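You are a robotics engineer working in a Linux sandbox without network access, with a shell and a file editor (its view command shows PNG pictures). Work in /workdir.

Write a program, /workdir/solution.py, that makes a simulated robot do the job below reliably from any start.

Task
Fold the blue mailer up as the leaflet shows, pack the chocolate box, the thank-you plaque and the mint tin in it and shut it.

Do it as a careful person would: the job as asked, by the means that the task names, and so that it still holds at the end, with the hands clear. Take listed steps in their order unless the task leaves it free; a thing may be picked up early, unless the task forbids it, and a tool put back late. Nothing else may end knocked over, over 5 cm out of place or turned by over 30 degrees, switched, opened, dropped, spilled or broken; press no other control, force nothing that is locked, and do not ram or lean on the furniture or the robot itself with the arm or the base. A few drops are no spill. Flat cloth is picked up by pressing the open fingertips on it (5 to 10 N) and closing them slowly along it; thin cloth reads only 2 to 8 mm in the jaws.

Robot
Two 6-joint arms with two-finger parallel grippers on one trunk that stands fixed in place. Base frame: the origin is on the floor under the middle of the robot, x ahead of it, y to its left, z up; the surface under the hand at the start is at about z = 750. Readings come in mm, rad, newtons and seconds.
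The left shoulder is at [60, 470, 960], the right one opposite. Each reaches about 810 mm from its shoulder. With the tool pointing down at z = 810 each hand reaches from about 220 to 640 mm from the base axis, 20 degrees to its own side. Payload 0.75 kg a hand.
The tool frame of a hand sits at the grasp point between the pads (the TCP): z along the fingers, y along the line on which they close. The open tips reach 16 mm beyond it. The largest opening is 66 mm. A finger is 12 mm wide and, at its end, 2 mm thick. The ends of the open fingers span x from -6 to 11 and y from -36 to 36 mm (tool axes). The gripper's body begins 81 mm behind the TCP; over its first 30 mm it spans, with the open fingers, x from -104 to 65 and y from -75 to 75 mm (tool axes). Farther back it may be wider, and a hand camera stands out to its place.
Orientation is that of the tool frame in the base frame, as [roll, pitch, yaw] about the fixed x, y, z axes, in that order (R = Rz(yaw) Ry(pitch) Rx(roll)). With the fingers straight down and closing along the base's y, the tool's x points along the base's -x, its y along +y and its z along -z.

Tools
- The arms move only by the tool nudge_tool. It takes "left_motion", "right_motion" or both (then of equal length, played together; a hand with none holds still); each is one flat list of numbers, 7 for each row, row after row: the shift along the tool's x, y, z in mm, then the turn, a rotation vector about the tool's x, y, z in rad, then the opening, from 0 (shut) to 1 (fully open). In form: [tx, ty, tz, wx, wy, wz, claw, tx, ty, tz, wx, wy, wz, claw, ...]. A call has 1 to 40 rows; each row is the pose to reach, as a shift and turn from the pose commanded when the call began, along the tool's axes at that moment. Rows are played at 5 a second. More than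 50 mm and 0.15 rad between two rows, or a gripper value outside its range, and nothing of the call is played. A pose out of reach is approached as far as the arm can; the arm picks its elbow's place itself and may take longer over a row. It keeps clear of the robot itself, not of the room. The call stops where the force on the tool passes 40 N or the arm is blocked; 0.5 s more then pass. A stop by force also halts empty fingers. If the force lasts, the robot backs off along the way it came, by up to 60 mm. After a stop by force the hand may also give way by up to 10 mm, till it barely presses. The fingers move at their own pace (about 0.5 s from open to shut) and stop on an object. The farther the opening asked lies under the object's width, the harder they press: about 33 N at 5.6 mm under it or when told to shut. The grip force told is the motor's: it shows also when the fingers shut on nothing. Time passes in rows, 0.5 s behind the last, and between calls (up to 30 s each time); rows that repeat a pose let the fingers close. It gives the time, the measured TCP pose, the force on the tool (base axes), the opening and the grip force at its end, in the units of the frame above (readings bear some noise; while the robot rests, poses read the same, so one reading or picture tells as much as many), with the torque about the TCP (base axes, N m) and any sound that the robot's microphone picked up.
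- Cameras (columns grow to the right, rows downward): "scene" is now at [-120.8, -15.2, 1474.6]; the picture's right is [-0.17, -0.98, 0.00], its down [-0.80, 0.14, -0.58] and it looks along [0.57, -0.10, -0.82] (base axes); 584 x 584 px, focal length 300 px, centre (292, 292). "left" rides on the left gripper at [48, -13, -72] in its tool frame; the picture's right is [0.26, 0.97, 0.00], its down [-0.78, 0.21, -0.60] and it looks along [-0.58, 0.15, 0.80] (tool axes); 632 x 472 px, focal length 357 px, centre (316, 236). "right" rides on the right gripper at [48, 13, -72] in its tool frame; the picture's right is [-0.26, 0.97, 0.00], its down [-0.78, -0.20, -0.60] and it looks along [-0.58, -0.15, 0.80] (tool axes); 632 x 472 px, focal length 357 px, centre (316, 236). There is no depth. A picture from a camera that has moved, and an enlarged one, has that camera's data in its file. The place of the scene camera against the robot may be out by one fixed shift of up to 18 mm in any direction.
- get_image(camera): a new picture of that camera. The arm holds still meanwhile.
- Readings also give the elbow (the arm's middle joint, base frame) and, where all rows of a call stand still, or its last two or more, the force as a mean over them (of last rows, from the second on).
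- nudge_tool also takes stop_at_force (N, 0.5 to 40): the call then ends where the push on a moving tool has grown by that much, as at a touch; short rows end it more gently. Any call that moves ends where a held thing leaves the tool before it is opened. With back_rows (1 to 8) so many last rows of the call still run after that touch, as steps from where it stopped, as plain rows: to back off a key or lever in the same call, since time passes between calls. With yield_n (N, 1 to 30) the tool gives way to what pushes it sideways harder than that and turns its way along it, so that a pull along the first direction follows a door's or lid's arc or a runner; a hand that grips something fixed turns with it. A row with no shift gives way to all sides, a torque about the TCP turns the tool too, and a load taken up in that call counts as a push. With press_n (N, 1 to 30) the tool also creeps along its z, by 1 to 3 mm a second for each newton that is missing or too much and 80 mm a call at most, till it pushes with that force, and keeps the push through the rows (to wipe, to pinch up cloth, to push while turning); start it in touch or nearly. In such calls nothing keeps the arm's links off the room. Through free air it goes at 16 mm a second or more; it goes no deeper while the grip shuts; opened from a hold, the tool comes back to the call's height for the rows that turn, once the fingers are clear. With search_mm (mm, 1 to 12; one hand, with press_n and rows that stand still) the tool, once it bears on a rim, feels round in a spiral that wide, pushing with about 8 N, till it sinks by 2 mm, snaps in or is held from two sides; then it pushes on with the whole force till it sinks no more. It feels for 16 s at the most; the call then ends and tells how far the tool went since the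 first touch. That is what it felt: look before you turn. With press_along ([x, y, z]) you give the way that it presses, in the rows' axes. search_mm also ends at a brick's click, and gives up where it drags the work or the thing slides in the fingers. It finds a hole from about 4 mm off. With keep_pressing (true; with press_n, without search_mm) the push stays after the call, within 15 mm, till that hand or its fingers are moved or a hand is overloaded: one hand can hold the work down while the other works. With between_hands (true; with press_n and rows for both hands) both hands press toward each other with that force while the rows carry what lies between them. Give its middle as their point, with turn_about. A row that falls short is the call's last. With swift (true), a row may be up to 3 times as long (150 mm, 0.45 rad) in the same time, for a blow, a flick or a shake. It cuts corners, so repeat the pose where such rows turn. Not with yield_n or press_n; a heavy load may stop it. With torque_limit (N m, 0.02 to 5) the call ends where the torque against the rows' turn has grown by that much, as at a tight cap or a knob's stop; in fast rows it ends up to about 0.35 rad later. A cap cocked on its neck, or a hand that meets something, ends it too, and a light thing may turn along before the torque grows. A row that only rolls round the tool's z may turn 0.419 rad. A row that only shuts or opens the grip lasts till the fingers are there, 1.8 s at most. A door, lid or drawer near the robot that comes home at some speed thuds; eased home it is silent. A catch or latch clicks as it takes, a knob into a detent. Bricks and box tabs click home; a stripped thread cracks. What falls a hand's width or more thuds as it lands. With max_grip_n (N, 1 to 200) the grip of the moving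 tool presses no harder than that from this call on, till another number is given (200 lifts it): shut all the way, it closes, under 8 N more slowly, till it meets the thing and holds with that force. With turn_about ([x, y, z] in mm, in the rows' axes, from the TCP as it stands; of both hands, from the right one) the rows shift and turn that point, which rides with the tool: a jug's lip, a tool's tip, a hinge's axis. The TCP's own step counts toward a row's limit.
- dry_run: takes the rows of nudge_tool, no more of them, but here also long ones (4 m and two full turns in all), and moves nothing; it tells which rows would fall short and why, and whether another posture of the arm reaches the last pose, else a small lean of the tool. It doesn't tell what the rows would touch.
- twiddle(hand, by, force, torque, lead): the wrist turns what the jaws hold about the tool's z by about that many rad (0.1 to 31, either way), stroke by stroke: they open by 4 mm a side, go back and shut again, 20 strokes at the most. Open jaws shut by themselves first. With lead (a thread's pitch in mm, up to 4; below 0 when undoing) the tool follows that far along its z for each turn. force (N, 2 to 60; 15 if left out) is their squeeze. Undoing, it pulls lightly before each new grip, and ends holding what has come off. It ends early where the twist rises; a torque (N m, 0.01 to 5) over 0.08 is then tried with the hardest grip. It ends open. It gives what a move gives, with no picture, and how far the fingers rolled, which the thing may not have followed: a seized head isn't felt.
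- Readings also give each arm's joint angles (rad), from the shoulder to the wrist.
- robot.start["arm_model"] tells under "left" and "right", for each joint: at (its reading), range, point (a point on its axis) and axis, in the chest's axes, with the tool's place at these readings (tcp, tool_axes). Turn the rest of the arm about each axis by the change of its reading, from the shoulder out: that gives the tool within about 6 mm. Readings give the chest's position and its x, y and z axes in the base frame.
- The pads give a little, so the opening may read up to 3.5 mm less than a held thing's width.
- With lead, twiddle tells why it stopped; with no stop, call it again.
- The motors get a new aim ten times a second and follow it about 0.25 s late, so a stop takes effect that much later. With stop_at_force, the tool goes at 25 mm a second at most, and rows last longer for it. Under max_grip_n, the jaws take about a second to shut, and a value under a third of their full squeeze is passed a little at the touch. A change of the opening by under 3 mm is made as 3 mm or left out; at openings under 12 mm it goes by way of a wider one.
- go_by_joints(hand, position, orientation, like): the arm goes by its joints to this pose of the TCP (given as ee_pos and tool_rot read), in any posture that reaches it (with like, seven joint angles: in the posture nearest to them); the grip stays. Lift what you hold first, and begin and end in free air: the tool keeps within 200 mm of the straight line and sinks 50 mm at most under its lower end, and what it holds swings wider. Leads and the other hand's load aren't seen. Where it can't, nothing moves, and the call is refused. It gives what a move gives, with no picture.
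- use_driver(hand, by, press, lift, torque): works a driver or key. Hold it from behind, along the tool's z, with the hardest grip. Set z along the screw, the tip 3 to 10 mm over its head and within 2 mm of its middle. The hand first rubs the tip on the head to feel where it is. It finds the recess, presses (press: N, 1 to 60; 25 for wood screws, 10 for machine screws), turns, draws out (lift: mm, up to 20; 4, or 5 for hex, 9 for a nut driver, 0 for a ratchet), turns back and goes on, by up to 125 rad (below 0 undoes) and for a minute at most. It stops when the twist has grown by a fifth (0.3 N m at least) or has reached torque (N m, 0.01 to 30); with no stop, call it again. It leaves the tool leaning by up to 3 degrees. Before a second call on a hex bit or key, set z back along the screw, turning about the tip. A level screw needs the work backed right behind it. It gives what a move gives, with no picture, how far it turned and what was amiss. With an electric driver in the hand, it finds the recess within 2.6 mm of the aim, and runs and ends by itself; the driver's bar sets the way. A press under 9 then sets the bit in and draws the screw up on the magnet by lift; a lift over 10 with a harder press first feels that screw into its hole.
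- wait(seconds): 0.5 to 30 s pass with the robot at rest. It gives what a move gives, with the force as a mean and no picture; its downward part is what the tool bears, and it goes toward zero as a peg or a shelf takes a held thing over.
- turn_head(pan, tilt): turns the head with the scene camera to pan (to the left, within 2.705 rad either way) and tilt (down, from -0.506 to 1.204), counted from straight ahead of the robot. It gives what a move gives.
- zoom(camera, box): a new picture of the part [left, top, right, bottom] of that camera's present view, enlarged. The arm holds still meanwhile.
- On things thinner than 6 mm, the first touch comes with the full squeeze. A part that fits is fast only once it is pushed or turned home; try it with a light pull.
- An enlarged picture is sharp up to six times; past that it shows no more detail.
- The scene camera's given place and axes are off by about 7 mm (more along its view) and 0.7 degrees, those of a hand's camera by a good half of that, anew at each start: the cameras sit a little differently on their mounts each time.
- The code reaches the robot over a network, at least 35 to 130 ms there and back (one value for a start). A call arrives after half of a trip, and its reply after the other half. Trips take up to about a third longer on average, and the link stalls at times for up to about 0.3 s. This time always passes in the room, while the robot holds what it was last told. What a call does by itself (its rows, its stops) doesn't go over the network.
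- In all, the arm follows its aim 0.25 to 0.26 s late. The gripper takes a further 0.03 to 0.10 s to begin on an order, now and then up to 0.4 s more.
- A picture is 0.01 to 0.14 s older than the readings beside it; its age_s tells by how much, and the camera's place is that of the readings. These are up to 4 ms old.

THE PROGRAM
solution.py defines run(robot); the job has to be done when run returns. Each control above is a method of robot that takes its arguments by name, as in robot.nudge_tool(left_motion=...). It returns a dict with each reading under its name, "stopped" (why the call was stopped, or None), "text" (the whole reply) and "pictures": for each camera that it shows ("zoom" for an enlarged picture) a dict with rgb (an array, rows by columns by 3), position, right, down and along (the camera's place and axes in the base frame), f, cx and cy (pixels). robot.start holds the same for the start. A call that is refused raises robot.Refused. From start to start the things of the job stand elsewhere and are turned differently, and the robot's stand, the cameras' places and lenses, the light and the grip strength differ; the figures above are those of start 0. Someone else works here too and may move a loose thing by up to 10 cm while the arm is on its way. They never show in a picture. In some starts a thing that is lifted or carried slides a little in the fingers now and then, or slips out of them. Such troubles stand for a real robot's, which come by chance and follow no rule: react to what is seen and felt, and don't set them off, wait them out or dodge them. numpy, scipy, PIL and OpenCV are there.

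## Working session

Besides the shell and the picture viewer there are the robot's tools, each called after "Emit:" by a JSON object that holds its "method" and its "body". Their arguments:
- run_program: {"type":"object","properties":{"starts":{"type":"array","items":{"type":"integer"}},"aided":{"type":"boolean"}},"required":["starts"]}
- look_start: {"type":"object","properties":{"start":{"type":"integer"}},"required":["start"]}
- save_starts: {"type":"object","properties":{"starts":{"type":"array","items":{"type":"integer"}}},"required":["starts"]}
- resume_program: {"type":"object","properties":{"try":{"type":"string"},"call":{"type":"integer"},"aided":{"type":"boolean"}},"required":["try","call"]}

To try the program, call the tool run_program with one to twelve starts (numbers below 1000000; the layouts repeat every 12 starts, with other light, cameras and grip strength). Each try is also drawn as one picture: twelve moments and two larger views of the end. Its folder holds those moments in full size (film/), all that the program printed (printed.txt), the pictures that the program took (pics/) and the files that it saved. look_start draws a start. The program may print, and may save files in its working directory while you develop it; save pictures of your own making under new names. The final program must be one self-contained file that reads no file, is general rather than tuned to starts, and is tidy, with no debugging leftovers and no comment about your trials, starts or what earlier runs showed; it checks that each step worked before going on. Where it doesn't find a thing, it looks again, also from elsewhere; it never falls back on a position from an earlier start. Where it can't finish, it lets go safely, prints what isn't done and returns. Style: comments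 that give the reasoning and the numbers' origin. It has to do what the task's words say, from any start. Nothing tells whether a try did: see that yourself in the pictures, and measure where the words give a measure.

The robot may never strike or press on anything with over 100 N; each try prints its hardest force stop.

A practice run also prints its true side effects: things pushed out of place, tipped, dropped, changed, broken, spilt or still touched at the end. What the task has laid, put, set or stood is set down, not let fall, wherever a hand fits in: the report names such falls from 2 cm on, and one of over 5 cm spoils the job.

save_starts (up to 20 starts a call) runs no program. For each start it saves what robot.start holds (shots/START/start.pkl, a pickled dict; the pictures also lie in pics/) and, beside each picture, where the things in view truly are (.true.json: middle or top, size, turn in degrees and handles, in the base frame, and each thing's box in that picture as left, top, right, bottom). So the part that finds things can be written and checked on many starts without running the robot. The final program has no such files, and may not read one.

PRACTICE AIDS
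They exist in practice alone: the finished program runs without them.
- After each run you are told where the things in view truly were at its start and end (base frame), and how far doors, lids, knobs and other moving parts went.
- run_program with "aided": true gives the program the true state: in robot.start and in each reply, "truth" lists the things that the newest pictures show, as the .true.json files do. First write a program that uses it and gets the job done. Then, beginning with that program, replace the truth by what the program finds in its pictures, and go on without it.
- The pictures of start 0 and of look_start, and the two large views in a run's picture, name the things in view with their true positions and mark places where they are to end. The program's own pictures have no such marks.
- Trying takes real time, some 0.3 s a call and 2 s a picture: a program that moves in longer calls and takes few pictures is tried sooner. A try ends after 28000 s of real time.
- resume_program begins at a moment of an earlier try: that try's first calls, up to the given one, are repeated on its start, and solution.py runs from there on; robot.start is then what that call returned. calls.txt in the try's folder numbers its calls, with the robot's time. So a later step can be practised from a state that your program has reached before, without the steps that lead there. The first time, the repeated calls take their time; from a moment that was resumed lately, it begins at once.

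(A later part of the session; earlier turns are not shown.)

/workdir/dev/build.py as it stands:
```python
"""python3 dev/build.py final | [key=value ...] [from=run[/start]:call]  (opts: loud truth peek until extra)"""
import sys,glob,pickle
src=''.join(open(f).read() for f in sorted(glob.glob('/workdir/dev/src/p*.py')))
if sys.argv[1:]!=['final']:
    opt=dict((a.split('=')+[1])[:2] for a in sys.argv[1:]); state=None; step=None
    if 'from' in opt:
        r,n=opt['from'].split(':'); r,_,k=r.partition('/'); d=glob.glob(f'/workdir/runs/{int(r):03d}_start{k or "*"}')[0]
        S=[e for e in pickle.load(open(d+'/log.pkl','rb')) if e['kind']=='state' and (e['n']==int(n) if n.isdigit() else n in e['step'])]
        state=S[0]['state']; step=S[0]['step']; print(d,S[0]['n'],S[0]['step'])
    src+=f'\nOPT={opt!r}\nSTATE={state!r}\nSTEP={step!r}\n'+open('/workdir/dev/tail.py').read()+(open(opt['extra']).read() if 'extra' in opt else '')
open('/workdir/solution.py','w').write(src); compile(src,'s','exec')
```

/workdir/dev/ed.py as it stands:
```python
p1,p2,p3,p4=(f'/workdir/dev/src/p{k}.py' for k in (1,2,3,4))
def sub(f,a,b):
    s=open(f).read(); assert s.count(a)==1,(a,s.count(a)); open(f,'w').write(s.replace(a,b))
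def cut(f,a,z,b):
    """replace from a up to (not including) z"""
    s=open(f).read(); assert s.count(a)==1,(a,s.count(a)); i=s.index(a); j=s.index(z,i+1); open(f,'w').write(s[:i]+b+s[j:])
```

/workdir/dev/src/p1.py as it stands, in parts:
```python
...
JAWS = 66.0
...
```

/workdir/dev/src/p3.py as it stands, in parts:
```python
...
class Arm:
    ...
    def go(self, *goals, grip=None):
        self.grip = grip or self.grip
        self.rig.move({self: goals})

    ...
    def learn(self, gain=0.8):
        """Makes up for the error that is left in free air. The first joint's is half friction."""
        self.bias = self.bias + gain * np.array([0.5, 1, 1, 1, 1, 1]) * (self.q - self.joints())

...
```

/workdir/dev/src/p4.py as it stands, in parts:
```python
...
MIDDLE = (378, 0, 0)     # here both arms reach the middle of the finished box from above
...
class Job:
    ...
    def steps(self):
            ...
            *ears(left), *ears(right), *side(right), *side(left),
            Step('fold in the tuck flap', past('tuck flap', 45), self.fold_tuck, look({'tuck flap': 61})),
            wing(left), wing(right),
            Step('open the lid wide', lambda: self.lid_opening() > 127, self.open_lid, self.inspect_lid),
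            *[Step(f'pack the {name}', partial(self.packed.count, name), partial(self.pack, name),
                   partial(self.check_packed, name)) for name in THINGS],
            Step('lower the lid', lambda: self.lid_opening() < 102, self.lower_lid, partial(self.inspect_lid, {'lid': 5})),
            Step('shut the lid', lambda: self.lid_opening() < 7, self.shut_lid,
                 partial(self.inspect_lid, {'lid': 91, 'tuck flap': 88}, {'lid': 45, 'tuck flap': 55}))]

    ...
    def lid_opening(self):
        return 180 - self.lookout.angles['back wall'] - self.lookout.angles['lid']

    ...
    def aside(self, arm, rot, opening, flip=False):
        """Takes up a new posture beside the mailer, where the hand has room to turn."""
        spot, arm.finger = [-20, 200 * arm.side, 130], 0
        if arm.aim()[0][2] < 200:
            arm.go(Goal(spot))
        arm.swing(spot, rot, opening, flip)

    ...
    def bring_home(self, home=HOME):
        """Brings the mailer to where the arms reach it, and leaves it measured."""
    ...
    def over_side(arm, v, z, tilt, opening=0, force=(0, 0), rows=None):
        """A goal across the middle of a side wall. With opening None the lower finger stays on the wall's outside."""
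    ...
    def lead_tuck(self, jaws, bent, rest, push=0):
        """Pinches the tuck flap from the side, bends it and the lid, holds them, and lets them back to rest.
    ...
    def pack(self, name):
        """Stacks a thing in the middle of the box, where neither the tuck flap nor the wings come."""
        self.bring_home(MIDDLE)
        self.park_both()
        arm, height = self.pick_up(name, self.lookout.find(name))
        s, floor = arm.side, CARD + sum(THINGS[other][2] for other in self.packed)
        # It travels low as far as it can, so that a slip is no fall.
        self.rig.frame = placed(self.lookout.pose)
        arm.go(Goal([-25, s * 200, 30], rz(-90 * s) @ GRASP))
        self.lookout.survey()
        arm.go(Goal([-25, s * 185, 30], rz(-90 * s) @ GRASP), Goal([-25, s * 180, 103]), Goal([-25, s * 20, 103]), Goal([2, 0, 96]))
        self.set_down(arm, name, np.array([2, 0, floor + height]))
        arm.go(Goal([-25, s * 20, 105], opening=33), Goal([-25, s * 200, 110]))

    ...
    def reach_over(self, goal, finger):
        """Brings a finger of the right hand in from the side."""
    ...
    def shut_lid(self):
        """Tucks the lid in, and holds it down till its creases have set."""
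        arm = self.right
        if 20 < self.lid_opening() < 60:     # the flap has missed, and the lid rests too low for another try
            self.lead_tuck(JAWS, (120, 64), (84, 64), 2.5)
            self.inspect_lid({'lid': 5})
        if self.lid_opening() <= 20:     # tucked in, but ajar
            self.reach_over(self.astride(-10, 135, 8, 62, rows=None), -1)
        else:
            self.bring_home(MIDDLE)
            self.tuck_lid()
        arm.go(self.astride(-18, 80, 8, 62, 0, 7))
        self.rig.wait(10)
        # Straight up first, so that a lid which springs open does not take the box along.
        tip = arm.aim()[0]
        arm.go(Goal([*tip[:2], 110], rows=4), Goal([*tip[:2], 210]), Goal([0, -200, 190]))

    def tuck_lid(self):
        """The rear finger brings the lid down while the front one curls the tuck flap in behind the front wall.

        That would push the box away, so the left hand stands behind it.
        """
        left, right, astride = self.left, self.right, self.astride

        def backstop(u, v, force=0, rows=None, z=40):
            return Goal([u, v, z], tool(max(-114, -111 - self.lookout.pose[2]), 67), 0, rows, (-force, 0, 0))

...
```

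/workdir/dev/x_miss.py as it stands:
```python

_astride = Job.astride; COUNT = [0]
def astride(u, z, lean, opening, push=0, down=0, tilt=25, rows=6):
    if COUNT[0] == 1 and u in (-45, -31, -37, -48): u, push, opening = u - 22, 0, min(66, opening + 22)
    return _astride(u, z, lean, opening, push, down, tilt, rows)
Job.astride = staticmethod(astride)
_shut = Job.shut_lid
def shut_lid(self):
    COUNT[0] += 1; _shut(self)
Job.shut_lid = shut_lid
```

```bash
cd /workdir; head -24 runs/095_start36/dev.txt | cut -c1-150; sed -n 1,251p dev/src/p1.py | grep -n -i -E "^[A-Z_, ]+ = |def tool|def arm_balls" ; grep -n "def tool" -A16 dev/src/p1.py; grep -n "^PANELS" -B30 -A30 dev/src/p1.py
```

```text
495 SHUT THE LID t=1046
498   at [396.3  -0.3  -1.1] err [-0.2 -0.7 -0.6] 3 looks
513   at [385.9  -3.9   1.7] err [-1.6 -0.6 -0.1] lid=83 tf=81/50 
517   side view lid=55/12 tf=47/50 rw=99 lw=99
517 SHUT THE LID t=1105
521   side view lid=54/12 tf=52/50 rw=99 lw=99
530   at [379.3  61.6 -17.3] err [ 0.3 -1.7 -0.6] lid=43/43 2 looks
534   side view lid=42/43 tf=51/49 rw=98 lw=98
535   at [379.5  61.8 -17.3] err [ 0.7 -1.5 -0.7] 
545   at [392.1 -29.7   2.8] err [-0.7 -0.1 -0.1] 2 looks
553   at [392.9  28.3  -5.1] err [-0.5 -1.4 -0.5] 2 looks
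561   at [390.4 -27.6   3.6] err [-0.7  0.  -0.2] 2 looks
569   at [386.2  27.4   1.3] err [ 0.  -1.  -0.2] 2 looks
577   at [393.  -27.    5.1] err [-0.7  0.3 -0.4] 2 looks
583   TROUBLE the mailer does not follow the fingers [('shut_lid', 1931), ('shut_lid', 1735)]
584     stopped in row 13 (left hand): the force on the tool passed its limit 
588   at [412.6 -10.4   9.1] err [-0.3 -1.3 -0.3] lid=42/43 tf=56/49 
594   side view lid=42/44 tf=52/49 riw=86 liw=86 rw=99 lw=99
594 SHUT THE LID t=1279
598   side view lid=42/44 tf=53/49 riw=86 liw=86 rw=99 lw=99
607   at [401.5  42.9  -7.5] err [ 0.2 -1.9 -0.3] lid=41/43 2 looks
611   side view lid=42/43 tf=48/48 riw=86 liw=86 rw=98 lw=99
612   at [401.5  42.8  -7.4] err [ 0.2 -2.  -0.2] 
622   at [387.7 -31.7  -1.8] err [-1.  -0.4 -0.4] 2 looks
27:    c, s = np.cos(np.radians(deg)), np.sin(np.radians(deg))
32:    c, s = np.cos(np.radians(deg)), np.sin(np.radians(deg))
37:    c, s = np.cos(np.radians(deg)), np.sin(np.radians(deg))
62:TABLE = 750.0
63:DECK_X, DECK_Z = 168.0, 833.0     # front top edge of the robot's own deck, which overhangs the table
73:HANDS = ('left', 'right')
74:SIDE = {'left': 1, 'right': -1}
75:OTHER = {'left': 'right', 'right': 'left'}
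79:UPPER_ARM, FOREARM, WRIST_TO_TCP = np.array([59.55, 0, 300.0]), 300.0, 199.7
80:JOINT_MIN = np.array([-3.054, -1.815, 0.035, -3.054, -1.832, -3.054])
81:JOINT_MAX = np.array([3.054, 1.221, 3.106, 3.054, 2.199, 3.054])
82:JOINT_SIGN = {'left': np.array([-1, 1, 1, -1, 1, -1]), 'right': np.ones(6)}
83:FLANGE = np.array([[0, 0, 1.0], [0, 1, 0], [-1, 0, 0]])
84:DOWN = np.diag([-1.0, 1, -1])
85:JAWS = 66.0
88:FINGERTIP = np.array([2.8, 0, 15.4])
89:FINGER_EDGES = (((-0.1, 32.4, 15.4), (5.7, 32.4, 15.4)),
100:    a = np.degrees(q)
101:    top, turn = shoulder(hand), rz(a[0])
102:    upper = turn @ ry(a[1])
103:    elbow = top + upper @ UPPER_ARM
104:    fore = upper @ ry(a[2] - 90)
105:    wrist = elbow + fore[:, 0] * FOREARM
106:    rolled = fore @ rx(a[3])
107:    end = rolled @ ry(a[4]) @ rx(a[5])
108:    axes = np.array([[0, 0, 1.0], turn[:, 1], turn[:, 1], fore[:, 0], rolled[:, 1], end[:, 0]])
123:    wrist = tcp - rot[:, 2] * WRIST_TO_TCP - shoulder(hand)
124:    span, upper = np.linalg.norm(wrist), np.linalg.norm(UPPER_ARM)
127:    crank = np.arctan2(UPPER_ARM[0], UPPER_ARM[2])
132:    m = (rz(np.degrees(q1)) @ ry(np.degrees(q2 + q3) - 90)).T @ rot @ FLANGE.T
133:    q = np.array([q1, q2, q3, np.arctan2(m[1, 0], -m[2, 0]), np.arccos(np.clip(m[0, 0], -1, 1)),
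140:def arm_balls(hand, q, opening):
143:    balls = [((0, s * (opening / 2 + y), z), r) for s in (1, -1) for y, z, r in ((0, 8, 11), (6, -12, 19), (12, -42, 28))]
146:    links = np.r_[np.linspace(wrist, elbow, 7), np.linspace(elbow, top, 7)]
150:def tool(azimuth, tilt, roll=0):
162:CARD = 2.8
163:MID = CARD / 2
164:HALF_DEPTH, HALF_WIDTH = 56.5, 98.1     # from the middle of the base to its creases
165:FRONT_EDGE, LID_CREASE, TUCK_CREASE = -130.5, 131.4, 241.4
166:WING_CREASE, WING_EDGE = 87.2, 152.0
167:SIDE_WALL = 78.6                        # from the base to the middle of a side's top
168:INNER_EDGE = 251.5                      # free edge of an inner wall, between its tabs
178:        ends = np.roll(self.outline, -1, axis=0)
183:        rim = [(*(a + unit(b - a) * along), 0, *normal, 0, kind == 'c')
187:        rim = np.array([p for p in rim if not is_notch_or_tab(*p[:2])], float)
206:    tuck = [(TUCK_CREASE, 82), (284, 82), (295, 79), (304, 70.5), (307, 59)]
207:    panels = {
213:    ear = [(59.3, 94.9), (59.3, 143), (63, 146.5), (113.5, 146.5), (127, 121), (128.5, 94.9)]
214:    wing = [(132, WING_CREASE), (134, 100), (137.5, 111), (146, 124), (160, 138), (178.5, WING_EDGE),
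228:            crease = s * outline[0][1]
233:PANELS = make_panels()
238:    rot, origin = placed(pose)
239:    frames = {None: (rot, origin + [0, 0, MID])}
241:        rot, origin = frames[panel.parent]
242:        turn = rotmat(np.radians(angles.get(name, 0)) * panel.axis)
249:THINGS = {'chocolate box': (110, 50, 17), 'thank-you plaque': (90, 52, 16), 'mint tin': (70, 45, 16)}
251:TINTS = {'chocolate box': (1.2, 0.0), 'thank-you plaque': (0.39, 0.48), 'mint tin': (-0.62, 0.35)}
150:def tool(azimuth, tilt, roll=0):
151-    """Fingers that lean by tilt from straight down, toward azimuth.
152-
153-    At roll 0 the jaws close level and the hand camera is underneath; at 180 it is on top.
154-    """
155-    return rz(azimuth) @ ry(-tilt) @ DOWN @ rz(roll)
156-
157-
158-# ---------------------------------------------------------------------------------- the mailer
159-# Its frame: origin on the table under the middle of the base, u toward the lid, v to the left.
160-# All sizes are measured on the flat blank; the creases lie in the card's middle plane.
161-
162-CARD = 2.8
163-MID = CARD / 2
164-HALF_DEPTH, HALF_WIDTH = 56.5, 98.1     # from the middle of the base to its creases
165-FRONT_EDGE, LID_CREASE, TUCK_CREASE = -130.5, 131.4, 241.4
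166-WING_CREASE, WING_EDGE = 87.2, 152.0
203-    def across(u):
204-        return (u, 0), (u, -np.sign(u))
205-
206-    tuck = [(TUCK_CREASE, 82), (284, 82), (295, 79), (304, 70.5), (307, 59)]
207-    panels = {
208-        'base': Panel(None, across(1), strip(-HALF_DEPTH, HALF_DEPTH, HALF_WIDTH), '----'),
209-        'front wall': Panel('base', across(-HALF_DEPTH), strip(-HALF_DEPTH, FRONT_EDGE, 94.9), '-c--'),
210-        'back wall': Panel('base', across(HALF_DEPTH), strip(HALF_DEPTH, LID_CREASE, 94.9), '----'),
211-        'lid': Panel('back wall', across(LID_CREASE), strip(LID_CREASE, TUCK_CREASE, WING_CREASE), '----'),
212-        'tuck flap': Panel('lid', across(TUCK_CREASE), tuck + [(u, -v) for u, v in tuck[::-1]], 'c' * 9 + '-')}
213-    ear = [(59.3, 94.9), (59.3, 143), (63, 146.5), (113.5, 146.5), (127, 121), (128.5, 94.9)]
214-    wing = [(132, WING_CREASE), (134, 100), (137.5, 111), (146, 124), (160, 138), (178.5, WING_EDGE),
215-            (209.5, WING_EDGE), (231.5, WING_CREASE)]
216-
217-    def band(near, far, half_near, half_far):
218-        return [(half_near, near), (half_far, far), (-half_far, far), (-half_near, near)]
219-
220-    for hand, s in SIDE.items():
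221-        for name, parent, outline, cut in (
222-                ('back ear', 'back wall', ear, 'ccccc-'),
223-                ('front ear', 'front wall', [(-u, v) for u, v in ear], 'ccccc-'),
224-                ('wing', 'lid', wing, 'ccccccc-'),
225-                ('outer wall', 'base', band(HALF_WIDTH, 173.3, 57.5, 57.5), 'c-c-'),
226-                ('wall top', hand + ' outer wall', band(173.3, 180.1, 53.5, 53.5), 'c-c-'),
227-                ('inner wall', hand + ' wall top', band(180.1, INNER_EDGE, 53.5, 50.7), 'ccc-')):
228-            crease = s * outline[0][1]
229-            panels[f'{hand} {name}'] = Panel(parent, ((0, crease), (s, crease)), np.array(outline) * [1, s], cut)
230-    return panels
231-
232-
233:PANELS = make_panels()
234-
235-
236-def panel_frames(pose, angles):
237-    """Rotation and origin that carry each panel from the flat blank to where it is folded."""
238-    rot, origin = placed(pose)
239-    frames = {None: (rot, origin + [0, 0, MID])}
240-    for name, panel in PANELS.items():
241-        rot, origin = frames[panel.parent]
242-        turn = rotmat(np.radians(angles.get(name, 0)) * panel.axis)
243-        frames[name] = rot @ turn, origin + rot @ (panel.hinge - turn @ panel.hinge)
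244-    del frames[None]
245-    return frames
246-
247-
248-# The things to pack, in the order of the stack: length, width and height.
249-THINGS = {'chocolate box': (110, 50, 17), 'thank-you plaque': (90, 52, 16), 'mint tin': (70, 45, 16)}
250-# Their colours against the table's grey, as log(red / green) and log(green / blue).
251-TINTS = {'chocolate box': (1.2, 0.0), 'thank-you plaque': (0.39, 0.48), 'mint tin': (-0.62, 0.35)}
```

```bash
cd /workdir; python3 - <<'E'
exec(open('dev/ed.py').read())
cut(p4,"""        if 20 < self.lid_opening() < 60: ""","""        else:
            self.bring_home(MIDDLE)
            self.tuck_lid()""","""        if self.lid_opening() < 20:     # tucked in, but ajar
            self.reach_over(self.astride(-10, 135, 8, 62, rows=None), -1)
""")
sub(p4,"""        else:
            self.bring_home(MIDDLE)
            self.tuck_lid()
""","""        elif self.lid_opening() < 60:     # the flap has missed, and the lid rests too low for another try
            return self.raise_lid()
        else:
            self.bring_home(MIDDLE)
            self.tuck_lid()
""")
sub(p4,"""    def tuck_lid(self):
""","""    def raise_lid(self):
        \"\"\"Bends the lid upright again. A finger on the front corner, ahead of the wing, keeps the box from tipping.\"\"\"
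        arm = self.right

        def at(v, z, down=0, rows=None):
            goal = self.over_side(arm, v, z, 68, 0, (0, down), rows)
            return goal._replace(tip=goal.tip - [50, 0, 0])

        self.aside(arm, at(170, 110).rot, 0)
        arm.finger = -arm.side
        arm.go(at(170, 110), at(115, 95))
        arm.learn(0.7)
        arm.go(at(84, 92), at(84, 80, 6, 4))
        self.lead_tuck(JAWS, (122, 64), (84, 64))
        arm.go(at(84, 94, rows=3), at(170, 110))

    def tuck_lid(self):
""")
sub(p4,"{'lid': 45, 'tuck flap': 55}))]","{'lid': 50, 'tuck flap': 50}, {'lid': 5, 'tuck flap': 55}))]")
E
python3 dev/build.py loud extra=dev/x_miss.py from=88/36:shut
```

```text
/workdir/runs/088_start36 495 shut the lid
```

Emit:
{"method": "resume_program", "body": {"try": "088_start36", "call": 495, "aided": true}}

```text
start 36: the program ran to its end; ended at 1107 s after 22 calls; force stops 0; side effects: none; picture: runs/096_start36/film.png
truly, at the start (base frame, mm): blue mailer middle [266.0, -38.0, 751.0], turned -91.0 degrees; chocolate box middle [468.0, 252.0, 758.0], turned -97.0 degrees; blue mailer inside top [270.0, -38.0, 753.0], turned -91.0 degrees; thank-you plaque middle [321.0, -409.0, 758.0], turned -100.0 degrees; mint tin middle [508.0, -266.0, 758.0], turned -116.0 degrees; blue mailer left back ear middle [360.0, 81.0, 751.0], turned to 0.0 degrees (shut 90.0, open 0.0); blue mailer back wall middle [360.0, -39.0, 751.0], turned to -0.0 degrees (shut 90.0, open 0.0); blue mailer left outer wall middle [268.0, 98.0, 751.0], turned to -0.0 degrees (shut 90.0, open 0.0); blue mailer left lid wing middle [454.0, 75.0, 751.0], turned to 0.0 degrees (shut 90.0, open 0.0); blue mailer lid middle [453.0, -40.0, 751.0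], turned to -0.0 degrees (shut 90.0, open 0.0); blue mailer left wall top middle [268.0, 139.0, 751.0], turned to 0.0 degrees (shut 90.0, open 0.0); blue mailer left inner wall middle [269.0, 179.0, 751.0], turned to 0.0 degrees (shut 90.0, open 0.0); blue mailer right back ear middle [357.0, -159.0, 751.0], turned to 0.0 degrees (shut 90.0, open 0.0); blue mailer tuck flap middle [541.0, -41.0, 751.0], turned to -0.0 degrees (shut 90.0, open 0.0); blue mailer right lid wing middle [451.0, -155.0, 751.0], turned to 0.0 degrees (shut 90.0, open 0.0); blue mailer right outer wall middle [265.0, -174.0, 751.0], turned to -0.0 degrees (shut 90.0, open 0.0)
truly, at the end (base frame, mm): blue mailer middle [391.0, -6.0, 751.0], turned -89.0 degrees; blue mailer left wall top middle [388.0, 89.0, 827.0], turned to 89.4 degrees (shut 90.0, open 0.0); blue mailer left lid wing middle [384.0, 76.0, 835.0], turned to 98.7 degrees (shut 90.0, open 0.0); blue mailer left outer wall middle [388.0, 92.0, 789.0], turned to 89.6 degrees (shut 90.0, open 0.0); blue mailer left front ear middle [358.0, 88.0, 787.0], turned to 89.5 degrees (shut 90.0, open 0.0); blue mailer left inner wall middle [389.0, 85.0, 790.0], turned to 90.0 degrees (shut 90.0, open 0.0); blue mailer right wall top middle [393.0, -102.0, 827.0], turned to 89.6 degrees (shut 90.0, open 0.0); blue mailer right lid wing middle [387.0, -89.0, 835.0], turned to 98.6 degrees (shut 90.0, open 0.0); blue mailer right outer wall middle [393.0, -105.0, 789.0], turned to 89.6 degrees (shut 90.0, open 0.0); blue mailer right front ear middle [362.0, -102.0, 787.0], turned to 89.5 degrees (shut 90.0, open 0.0); blue mailer right inner wall middle [393.0, -98.0, 790.0], turned to 89.8 degrees (shut 90.0, open 0.0); blue mailer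 tuck flap middle [323.0, -8.0, 880.0], turned to 49.7 degrees (shut 90.0, open 0.0); blue mailer lid middle [401.0, -6.0, 858.0], turned to 54.4 degrees (shut 90.0, open 0.0); blue mailer front wall middle [335.0, -8.0, 789.0], turned to 90.9 degrees (shut 90.0, open 0.0); blue mailer back wall middle [446.0, -5.0, 789.0], turned to 91.0 degrees (shut 90.0, open 0.0); mailer leaflet middle [720.0, 376.0, 883.0], turned -78.0 degrees
truly, parts that move: blue mailer left back ear turns from 90 (shut) to 0 (open) degrees: 0 at the start, 0 to 0 on the way, 0 at the end; blue mailer back wall turns from 90 (shut) to 0 (open) degrees: -0 at the start, -0 to 91 on the way, 91 at the end; blue mailer left outer wall turns from 90 (shut) to 0 (open) degrees: -0 at the start, -0 to 89.7 on the way, 89.6 at the end; blue mailer left lid wing turns from 90 (shut) to 0 (open) degrees: 0 at the start, 0 to 98.9 on the way, 98.7 at the end; blue mailer lid turns from 90 (shut) to 0 (open) degrees: -0 at the start, -0 to 86.6 on the way, 54.4 at the end; blue mailer left wall top turns from 90 (shut) to 0 (open) degrees: 0 at the start, 0 to 89.4 on the way, 89.4 at the end; blue mailer left inner wall turns from 90 (shut) to 0 (open) degrees: 0 at the start, 0 to 90 on the way, 90 at the end; blue mailer right back ear turns from 90 (shut) to 0 (open) degrees: 0 at the start, 0 to 0 on the way, 0 at the end
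495 SHUT THE LID t=1046
498   at [396.3  -0.3  -1.1] err [-0.2 -0.7 -0.6] 3 looks
513   at [388.   -3.6   1.6] err [-1.4 -0.6 -0.2] lid=105 tf=88/50 
517   side view lid=54/12 tf=53/50 rw=99 lw=99
517 SHUT THE LID t=1107
ERROR TypeError("unsupported operand type(s) for -: 'list' and 'list'") [('logged', 1899), ('shut_lid', 1946), ('shut_lid', 1732), ('raise_lid', 1750), ('at', 1748)]
```

```bash
cd /workdir; python3 - <<'E'
exec(open('dev/ed.py').read())
sub(p4,"""            goal = self.over_side(arm, v, z, 68, 0, (0, down), rows)
            return goal._replace(tip=goal.tip - [50, 0, 0])
""","""            return self.over_side(arm, v, z, 68, 0, (0, down), rows)._replace(tip=[-50, -v, z])
""")
E
python3 dev/build.py loud extra=dev/x_miss.py from=88/36:shut; cat dev/dry2.py
```

```text
/workdir/runs/088_start36 495 shut the lid
"""offline run of the whole job with a perfect robot: python3 dev/dry2.py [dx dy dyaw]; checks reach, row limits, clearances"""
exec(open('/workdir/dev/L.py').read())
from scipy.spatial import ConvexHull, cKDTree
def surf(V,step=8):
    V=np.array(V,float); out=[]
    for a,b,c in V[ConvexHull(V).simplices]:
        n=int(max(np.linalg.norm(a-b),np.linalg.norm(a-c),np.linalg.norm(b-c))/step)+1
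        i,j=np.meshgrid(range(n+1),range(n+1)); k=i+j<=n
        out.append(a+np.outer(i[k],b-a)/n+np.outer(j[k],c-a)/n)
    P=np.concatenate(out); return P[np.unique(np.round(P/(step*0.7)),axis=0,return_index=True)[1]]
FING=surf(np.r_[grid((-1.4,8.6),(0,2),(15.4,)),grid((-21,21.5),(4,23.5),(-33,)),grid((-27,27),(5.7,25.5),(-50,)),grid((-19,19),(5,26),(-72,))])
FIX=np.r_[surf(grid((-19,19),(-75,75),(-72,-97))),surf(grid((-32,32),(-36,36),(-97,-215))),surf(grid((-108,-65),(-22,22),(-135,-93))),surf(grid((-65,-30),(-14,14),(-135,-105)))]
CAM=surf(grid((41,59),(-9,9),(-91,-73)))
def cloud(h,P,R,w): return np.r_[FIX,CAM+[0,-13*SIDE[h],0],FING+[0,w/2,0],(FING+[0,w/2,0])*[1,-1,1]]@R.T+P
def dry(k,off,verbose=False,SHUT=None):
    start=pickle.load(open(f'/workdir/shots/{k}/start.pkl','rb'))
    t=json.load(open(glob.glob(f'/workdir/shots/{k}/pics/*scene.true.json')[0])); t=t if isinstance(t,list) else t.get('things',t)
    W={x['name']:np.array([*x['centre'][:2],x['yaw']+(90 if 'mailer' in x['name'] else 0)],float) for x in t if 'now' not in x and 'centre' in x}
    rep={}; cur={'step':'','swing':False}
    def note(key,val,low=True):
        d=rep.setdefault(cur['step'],{}); d[key]=(min if low else max)(d.get(key,val),val)
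    class Fake:
        class Refused(Exception): pass
        def __init__(s):
            s.r=dict(start,text='heard: click',stopped=None); s.start=dict(s.r); s.calls=s.rows=s.pics=0
            s.q={h:qread(start,h) for h in HANDS}; s.cmd={h:forward(h,s.q[h]) for h in HANDS}; s.w={h:66 for h in HANDS}; s.hold={h:0 for h in HANDS}
        def set(s,h,P,R,near=None):
            s.cmd[h]=(P,R); q=inverse(h,P,R,s.q[h] if near is None else near)
            note('dq',np.degrees(np.abs(q-s.q[h]).max()) if near is None else 0,False); s.q[h]=q
            note('q5',abs(np.degrees(q[4]))); note('span',np.linalg.norm(P-R[:,2]*WRIST_TO_TCP-shoulder(h)),False); 
            for j,m in enumerate(np.degrees(np.minimum(q-JOINT_MIN,JOINT_MAX-q))):
                if m<18: note(f'LIM{h[0]}{j+1}{"+" if q[j]>1 or j==2 and q[j]>1 else "-"}',m)
            P,R=forward(h,q+SAG); s.r[h+'_ee_pos']=P; s.r[h+'_tool_rot']=Rotation.from_matrix(R).as_euler('xyz'); s.r[h+'_joint angles']=np.insert(q*JOINT_SIGN[h],2,0)
            s.r[h+'_width']=max(s.w[h],s.hold[h],2)
            if verbose:
                C=cloud(h,P,R,s.r[h+'_width']); o=OTHER[h]
                note('hands',cKDTree(C).query(cloud(o,*forward(o,s.q[o]),s.w[o])[::3])[0].min())
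                note('deck',np.hypot(np.maximum(C[:,0]-DECK_X,0),np.maximum(C[:,2]-DECK_Z,0)).min()); note('ymax',np.abs(C[:,1]).max(),False)
                if cur['swing']:
                    d=[np.hypot(np.maximum(PANELS[n].outside((C-o)@r),0),((C-o)@r)[:,2]).min() for n,(r,o) in panel_frames(W['blue mailer'],job.lookout.angles).items()]
                    note('swing',min(min(d),C[:,2].min()-TABLE-(17 if 0 else 0)))
        def nudge_tool(s,**k):
            s.calls+=1; c0=dict(s.cmd); M={h:np.reshape(k[h+'_motion'],(-1,7)) for h in HANDS if h+'_motion' in k}
            for i in range(len(list(M.values())[0])):
                s.rows+=1
                for h in M:
                    r=M[h][i]; P,R=c0[h][0]+c0[h][1]@r[:3],c0[h][1]@rotmat(r[3:6])
                    assert np.linalg.norm(P-s.cmd[h][0])<50 and turn_between(R,s.cmd[h][1])<0.15 and 0<=r[6]<=1
                    s.w[h]=66*r[6]; s.set(h,P,R)
            return dict(s.r)
        def go_by_joints(s,hand,position,orientation,like):
            s.calls+=1; s.set(hand,np.array(position),Rotation.from_euler('xyz',orientation).as_matrix(),np.delete(like,2)*JOINT_SIGN[hand]); return dict(s.r)
        def wait(s,seconds): s.rows+=5*seconds; return dict(s.r)
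    f=Fake()
    class L2(Lookout):
        def survey(s,*outs):
            f.pics+=1; s.pose=W['blue mailer']; s.rig.frame=placed(s.pose)
            if outs: s.angles={**s.angles,**outs[0]}
            if outs and 'back wall' in outs[0]: W['blue mailer']=np.array(HOME)+off
            if outs and 'left front ear' in outs[0] and 'front wall' in outs[0] or outs and outs[0].get('right wing',0)>50: W['blue mailer']=np.array(HOME)+[[70,-70,20],[70,70,-20],[-70,70,20],[-70,-70,-20]][k%4]
        def find(s,name,near=None): f.pics+=2; return W[name].copy()
        def picture(s,*a): f.pics+=1
        def measure_lid(s,*a): f.pics+=1
        def in_mailer(s,*a): f.pics+=1; return True
    class C2(Calibration):
        def add(s,name,*a): s.mounts[name]=1
        def solve(s): return {'a':1}
    class J2(Job):
        def shut_lid(s):
            if SHUT is not None: W['blue mailer']=np.array(MIDDLE)+SHUT
            super().shut_lid()
        def insist(s,step): cur['step']=step.name; return super().insist(step)
        def drag(s,way,spot): super().drag(way,spot); W['blue mailer']=np.array(HOME)+off*[.5,.5,.33 if off[2]>0 else .75]
        def tow(s,way): super().tow(way); W['blue mailer']=np.r_[way[-1][:2],0]+off*([1,1,1] if way[-1][1]<-5 else [1,1,.85])
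        def pick_up(s,name,pose):
            h='left' if pose[1]>0 else 'right'; f.hold[h]=THINGS[name][1]; return super().pick_up(name,pose)
        def set_down(s,arm,name,spot):
            super().set_down(arm,name,spot); f.hold[arm.hand]=0; r,o=s.rig.frame; W[name]=np.array([o[0],o[1],np.degrees(np.arctan2(r[1,0],r[0,0]))])
    sw=Arm.swing
    def swing(s,*a,**k):
        cur['swing']=True
        try: sw(s,*a,**k)
        finally: cur['swing']=False
    Arm.swing=swing
    job=J2(f); job.lookout=L2(job.rig); job.rig.calibration=C2()
    import io,contextlib; o=io.StringIO()
    with contextlib.redirect_stdout(o): und=job.run()
    print(o.getvalue()[:150].replace('\n','|'),end='')
    Arm.swing=sw
    print(k,off,'undone',und[:1],f.calls,'calls',f.rows,'rows',f.pics,'pics')
    if verbose:
        for n,d in rep.items(): print(f'{n[:34]:34}',' '.join(f'{a} {b:.0f}' for a,b in d.items()))
if __name__=='__main__':
    if len(sys.argv)>1: dry(int(sys.argv[1]),np.array([float(x) for x in sys.argv[2:5]]),True)
    else:
        for k in range(12): a=np.radians(k*60+k//6*30); dry(k,np.array([max(-7.8,13.8*np.cos(a)),13.8*np.sin(a),8.9 if k<6 else -3.9]).round(1))
```

Emit:
{"method": "resume_program", "body": {"try": "088_start36", "call": 495, "aided": true}}

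```text
start 36: the program ran to its end; ended at 1235 s after 69 calls; force stops 0; side effects: none; picture: runs/097_start36/film.png
truly, at the start (base frame, mm): blue mailer middle [266.0, -38.0, 751.0], turned -91.0 degrees; chocolate box middle [468.0, 252.0, 758.0], turned -97.0 degrees; blue mailer inside top [270.0, -38.0, 753.0], turned -91.0 degrees; thank-you plaque middle [321.0, -409.0, 758.0], turned -100.0 degrees; mint tin middle [508.0, -266.0, 758.0], turned -116.0 degrees; blue mailer left back ear middle [360.0, 81.0, 751.0], turned to 0.0 degrees (shut 90.0, open 0.0); blue mailer back wall middle [360.0, -39.0, 751.0], turned to -0.0 degrees (shut 90.0, open 0.0); blue mailer left outer wall middle [268.0, 98.0, 751.0], turned to -0.0 degrees (shut 90.0, open 0.0); blue mailer left lid wing middle [454.0, 75.0, 751.0], turned to 0.0 degrees (shut 90.0, open 0.0); blue mailer lid middle [453.0, -40.0, 751.0], turned to -0.0 degrees (shut 90.0, open 0.0); blue mailer left wall top middle [268.0, 139.0, 751.0], turned to 0.0 degrees (shut 90.0, open 0.0); blue mailer left inner wall middle [269.0, 179.0, 751.0], turned to 0.0 degrees (shut 90.0, open 0.0); blue mailer right back ear middle [357.0, -159.0, 751.0], turned to 0.0 degrees (shut 90.0, open 0.0); blue mailer tuck flap middle [541.0, -41.0, 751.0], turned to -0.0 degrees (shut 90.0, open 0.0); blue mailer right lid wing middle [451.0, -155.0, 751.0], turned to 0.0 degrees (shut 90.0, open 0.0); blue mailer right outer wall middle [265.0, -174.0, 751.0], turned to -0.0 degrees (shut 90.0, open 0.0)
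truly, at the end (base frame, mm): blue mailer middle [389.0, -4.0, 751.0], turned -81.0 degrees; blue mailer left wall top middle [374.0, 90.0, 827.0], turned to 89.1 degrees (shut 90.0, open 0.0); blue mailer right wall top middle [404.0, -98.0, 827.0], turned to 89.5 degrees (shut 90.0, open 0.0); blue mailer right front ear middle [373.0, -103.0, 788.0], turned to 89.5 degrees (shut 90.0, open 0.0); blue mailer left outer wall middle [373.0, 93.0, 789.0], turned to 89.6 degrees (shut 90.0, open 0.0); blue mailer left front ear middle [342.0, 84.0, 788.0], turned to 89.5 degrees (shut 90.0, open 0.0); blue mailer right outer wall middle [404.0, -102.0, 789.0], turned to 89.6 degrees (shut 90.0, open 0.0); blue mailer left inner wall middle [374.0, 86.0, 790.0], turned to 90.3 degrees (shut 90.0, open 0.0); blue mailer left lid wing middle [378.0, 78.0, 797.0], turned to 98.5 degrees (shut 90.0, open 0.0); blue mailer right inner wall middle [403.0, -95.0, 790.0], turned to 90.0 degrees (shut 90.0, open 0.0); blue mailer right lid wing middle [404.0, -86.0, 797.0], turned to 98.5 degrees (shut 90.0, open 0.0); mailer leaflet middle [720.0, 376.0, 883.0], turned -78.0 degrees
truly, parts that move: blue mailer left back ear turns from 90 (shut) to 0 (open) degrees: 0 at the start, 0 to 0 on the way, 0 at the end; blue mailer back wall turns from 90 (shut) to 0 (open) degrees: -0 at the start, -0 to 91 on the way, 91 at the end; blue mailer left outer wall turns from 90 (shut) to 0 (open) degrees: -0 at the start, -0 to 89.7 on the way, 89.6 at the end; blue mailer left lid wing turns from 90 (shut) to 0 (open) degrees: 0 at the start, 0 to 98.9 on the way, 98.5 at the end; blue mailer lid turns from 90 (shut) to 0 (open) degrees: -0 at the start, -27.1 to 91.4 on the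 way, 91.4 at the end; blue mailer left wall top turns from 90 (shut) to 0 (open) degrees: 0 at the start, 0 to 89.4 on the way, 89.1 at the end; blue mailer left inner wall turns from 90 (shut) to 0 (open) degrees: 0 at the start, 0 to 90.3 on the way, 90.3 at the end; blue mailer right back ear turns from 90 (shut) to 0 (open) degrees: 0 at the start, 0 to 0 on the way, 0 at the end
495 SHUT THE LID t=1046
498   at [396.3  -0.3  -1.1] err [-0.2 -0.7 -0.6] 3 looks
513   at [387.   -3.1   1.6] err [-1.4 -0.5 -0.2] lid=105 tf=88/51 
517   side view lid=54/12 tf=53/51 rw=99 lw=99
517 SHUT THE LID t=1106
525   side view lid=54/54 tf=52/51 rw=99 lw=99
534   at [389.8  -2.5   1.3] err [-0.1 -0.8 -0.4] lid=5 tf=62 
538   side view lid=4/54 tf=65/51 rw=99 lw=99
538 SHUT THE LID t=1159
539   at [389.8  -2.5   1.3] err [-0.1 -0.9 -0.4] 
555   at [385.6  -1.4   9.4] err [-1.8 -0.5 -0.3] lid=64 tf=96 
559   side view lid=88/91 tf=90/51 rw=98 lw=98
564 DONE
564 DONE
```

```bash
cd /workdir; cp -r dev/src dev/src_097; python3 dev/dry2.py; python3 dev/build.py
```

```text
0 [13.8  0.   8.9] undone [] 381 calls 3709.0 rows 127 pics
1 [ 6.9 12.   8.9] undone [] 382 calls 3697.0 rows 127 pics
2 [-6.9 12.   8.9] undone [] 382 calls 3662.0 rows 127 pics
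3 [-7.8  0.   8.9] undone [] 381 calls 3710.0 rows 127 pics
4 [ -6.9 -12.    8.9] undone [] 380 calls 3690.0 rows 127 pics
5 [  6.9 -12.    8.9] undone [] 382 calls 3668.0 rows 127 pics
6 [12.   6.9 -3.9] undone [] 382 calls 3682.0 rows 127 pics
7 [ 0.  13.8 -3.9] undone [] 381 calls 3686.0 rows 127 pics
8 [-7.8  6.9 -3.9] undone [] 381 calls 3685.0 rows 127 pics
9 [-7.8 -6.9 -3.9] undone [] 382 calls 3662.0 rows 127 pics
10 [ -0.  -13.8  -3.9] undone [] 382 calls 3685.0 rows 127 pics
11 [12.  -6.9 -3.9] undone [] 381 calls 3666.0 rows 127 pics
```

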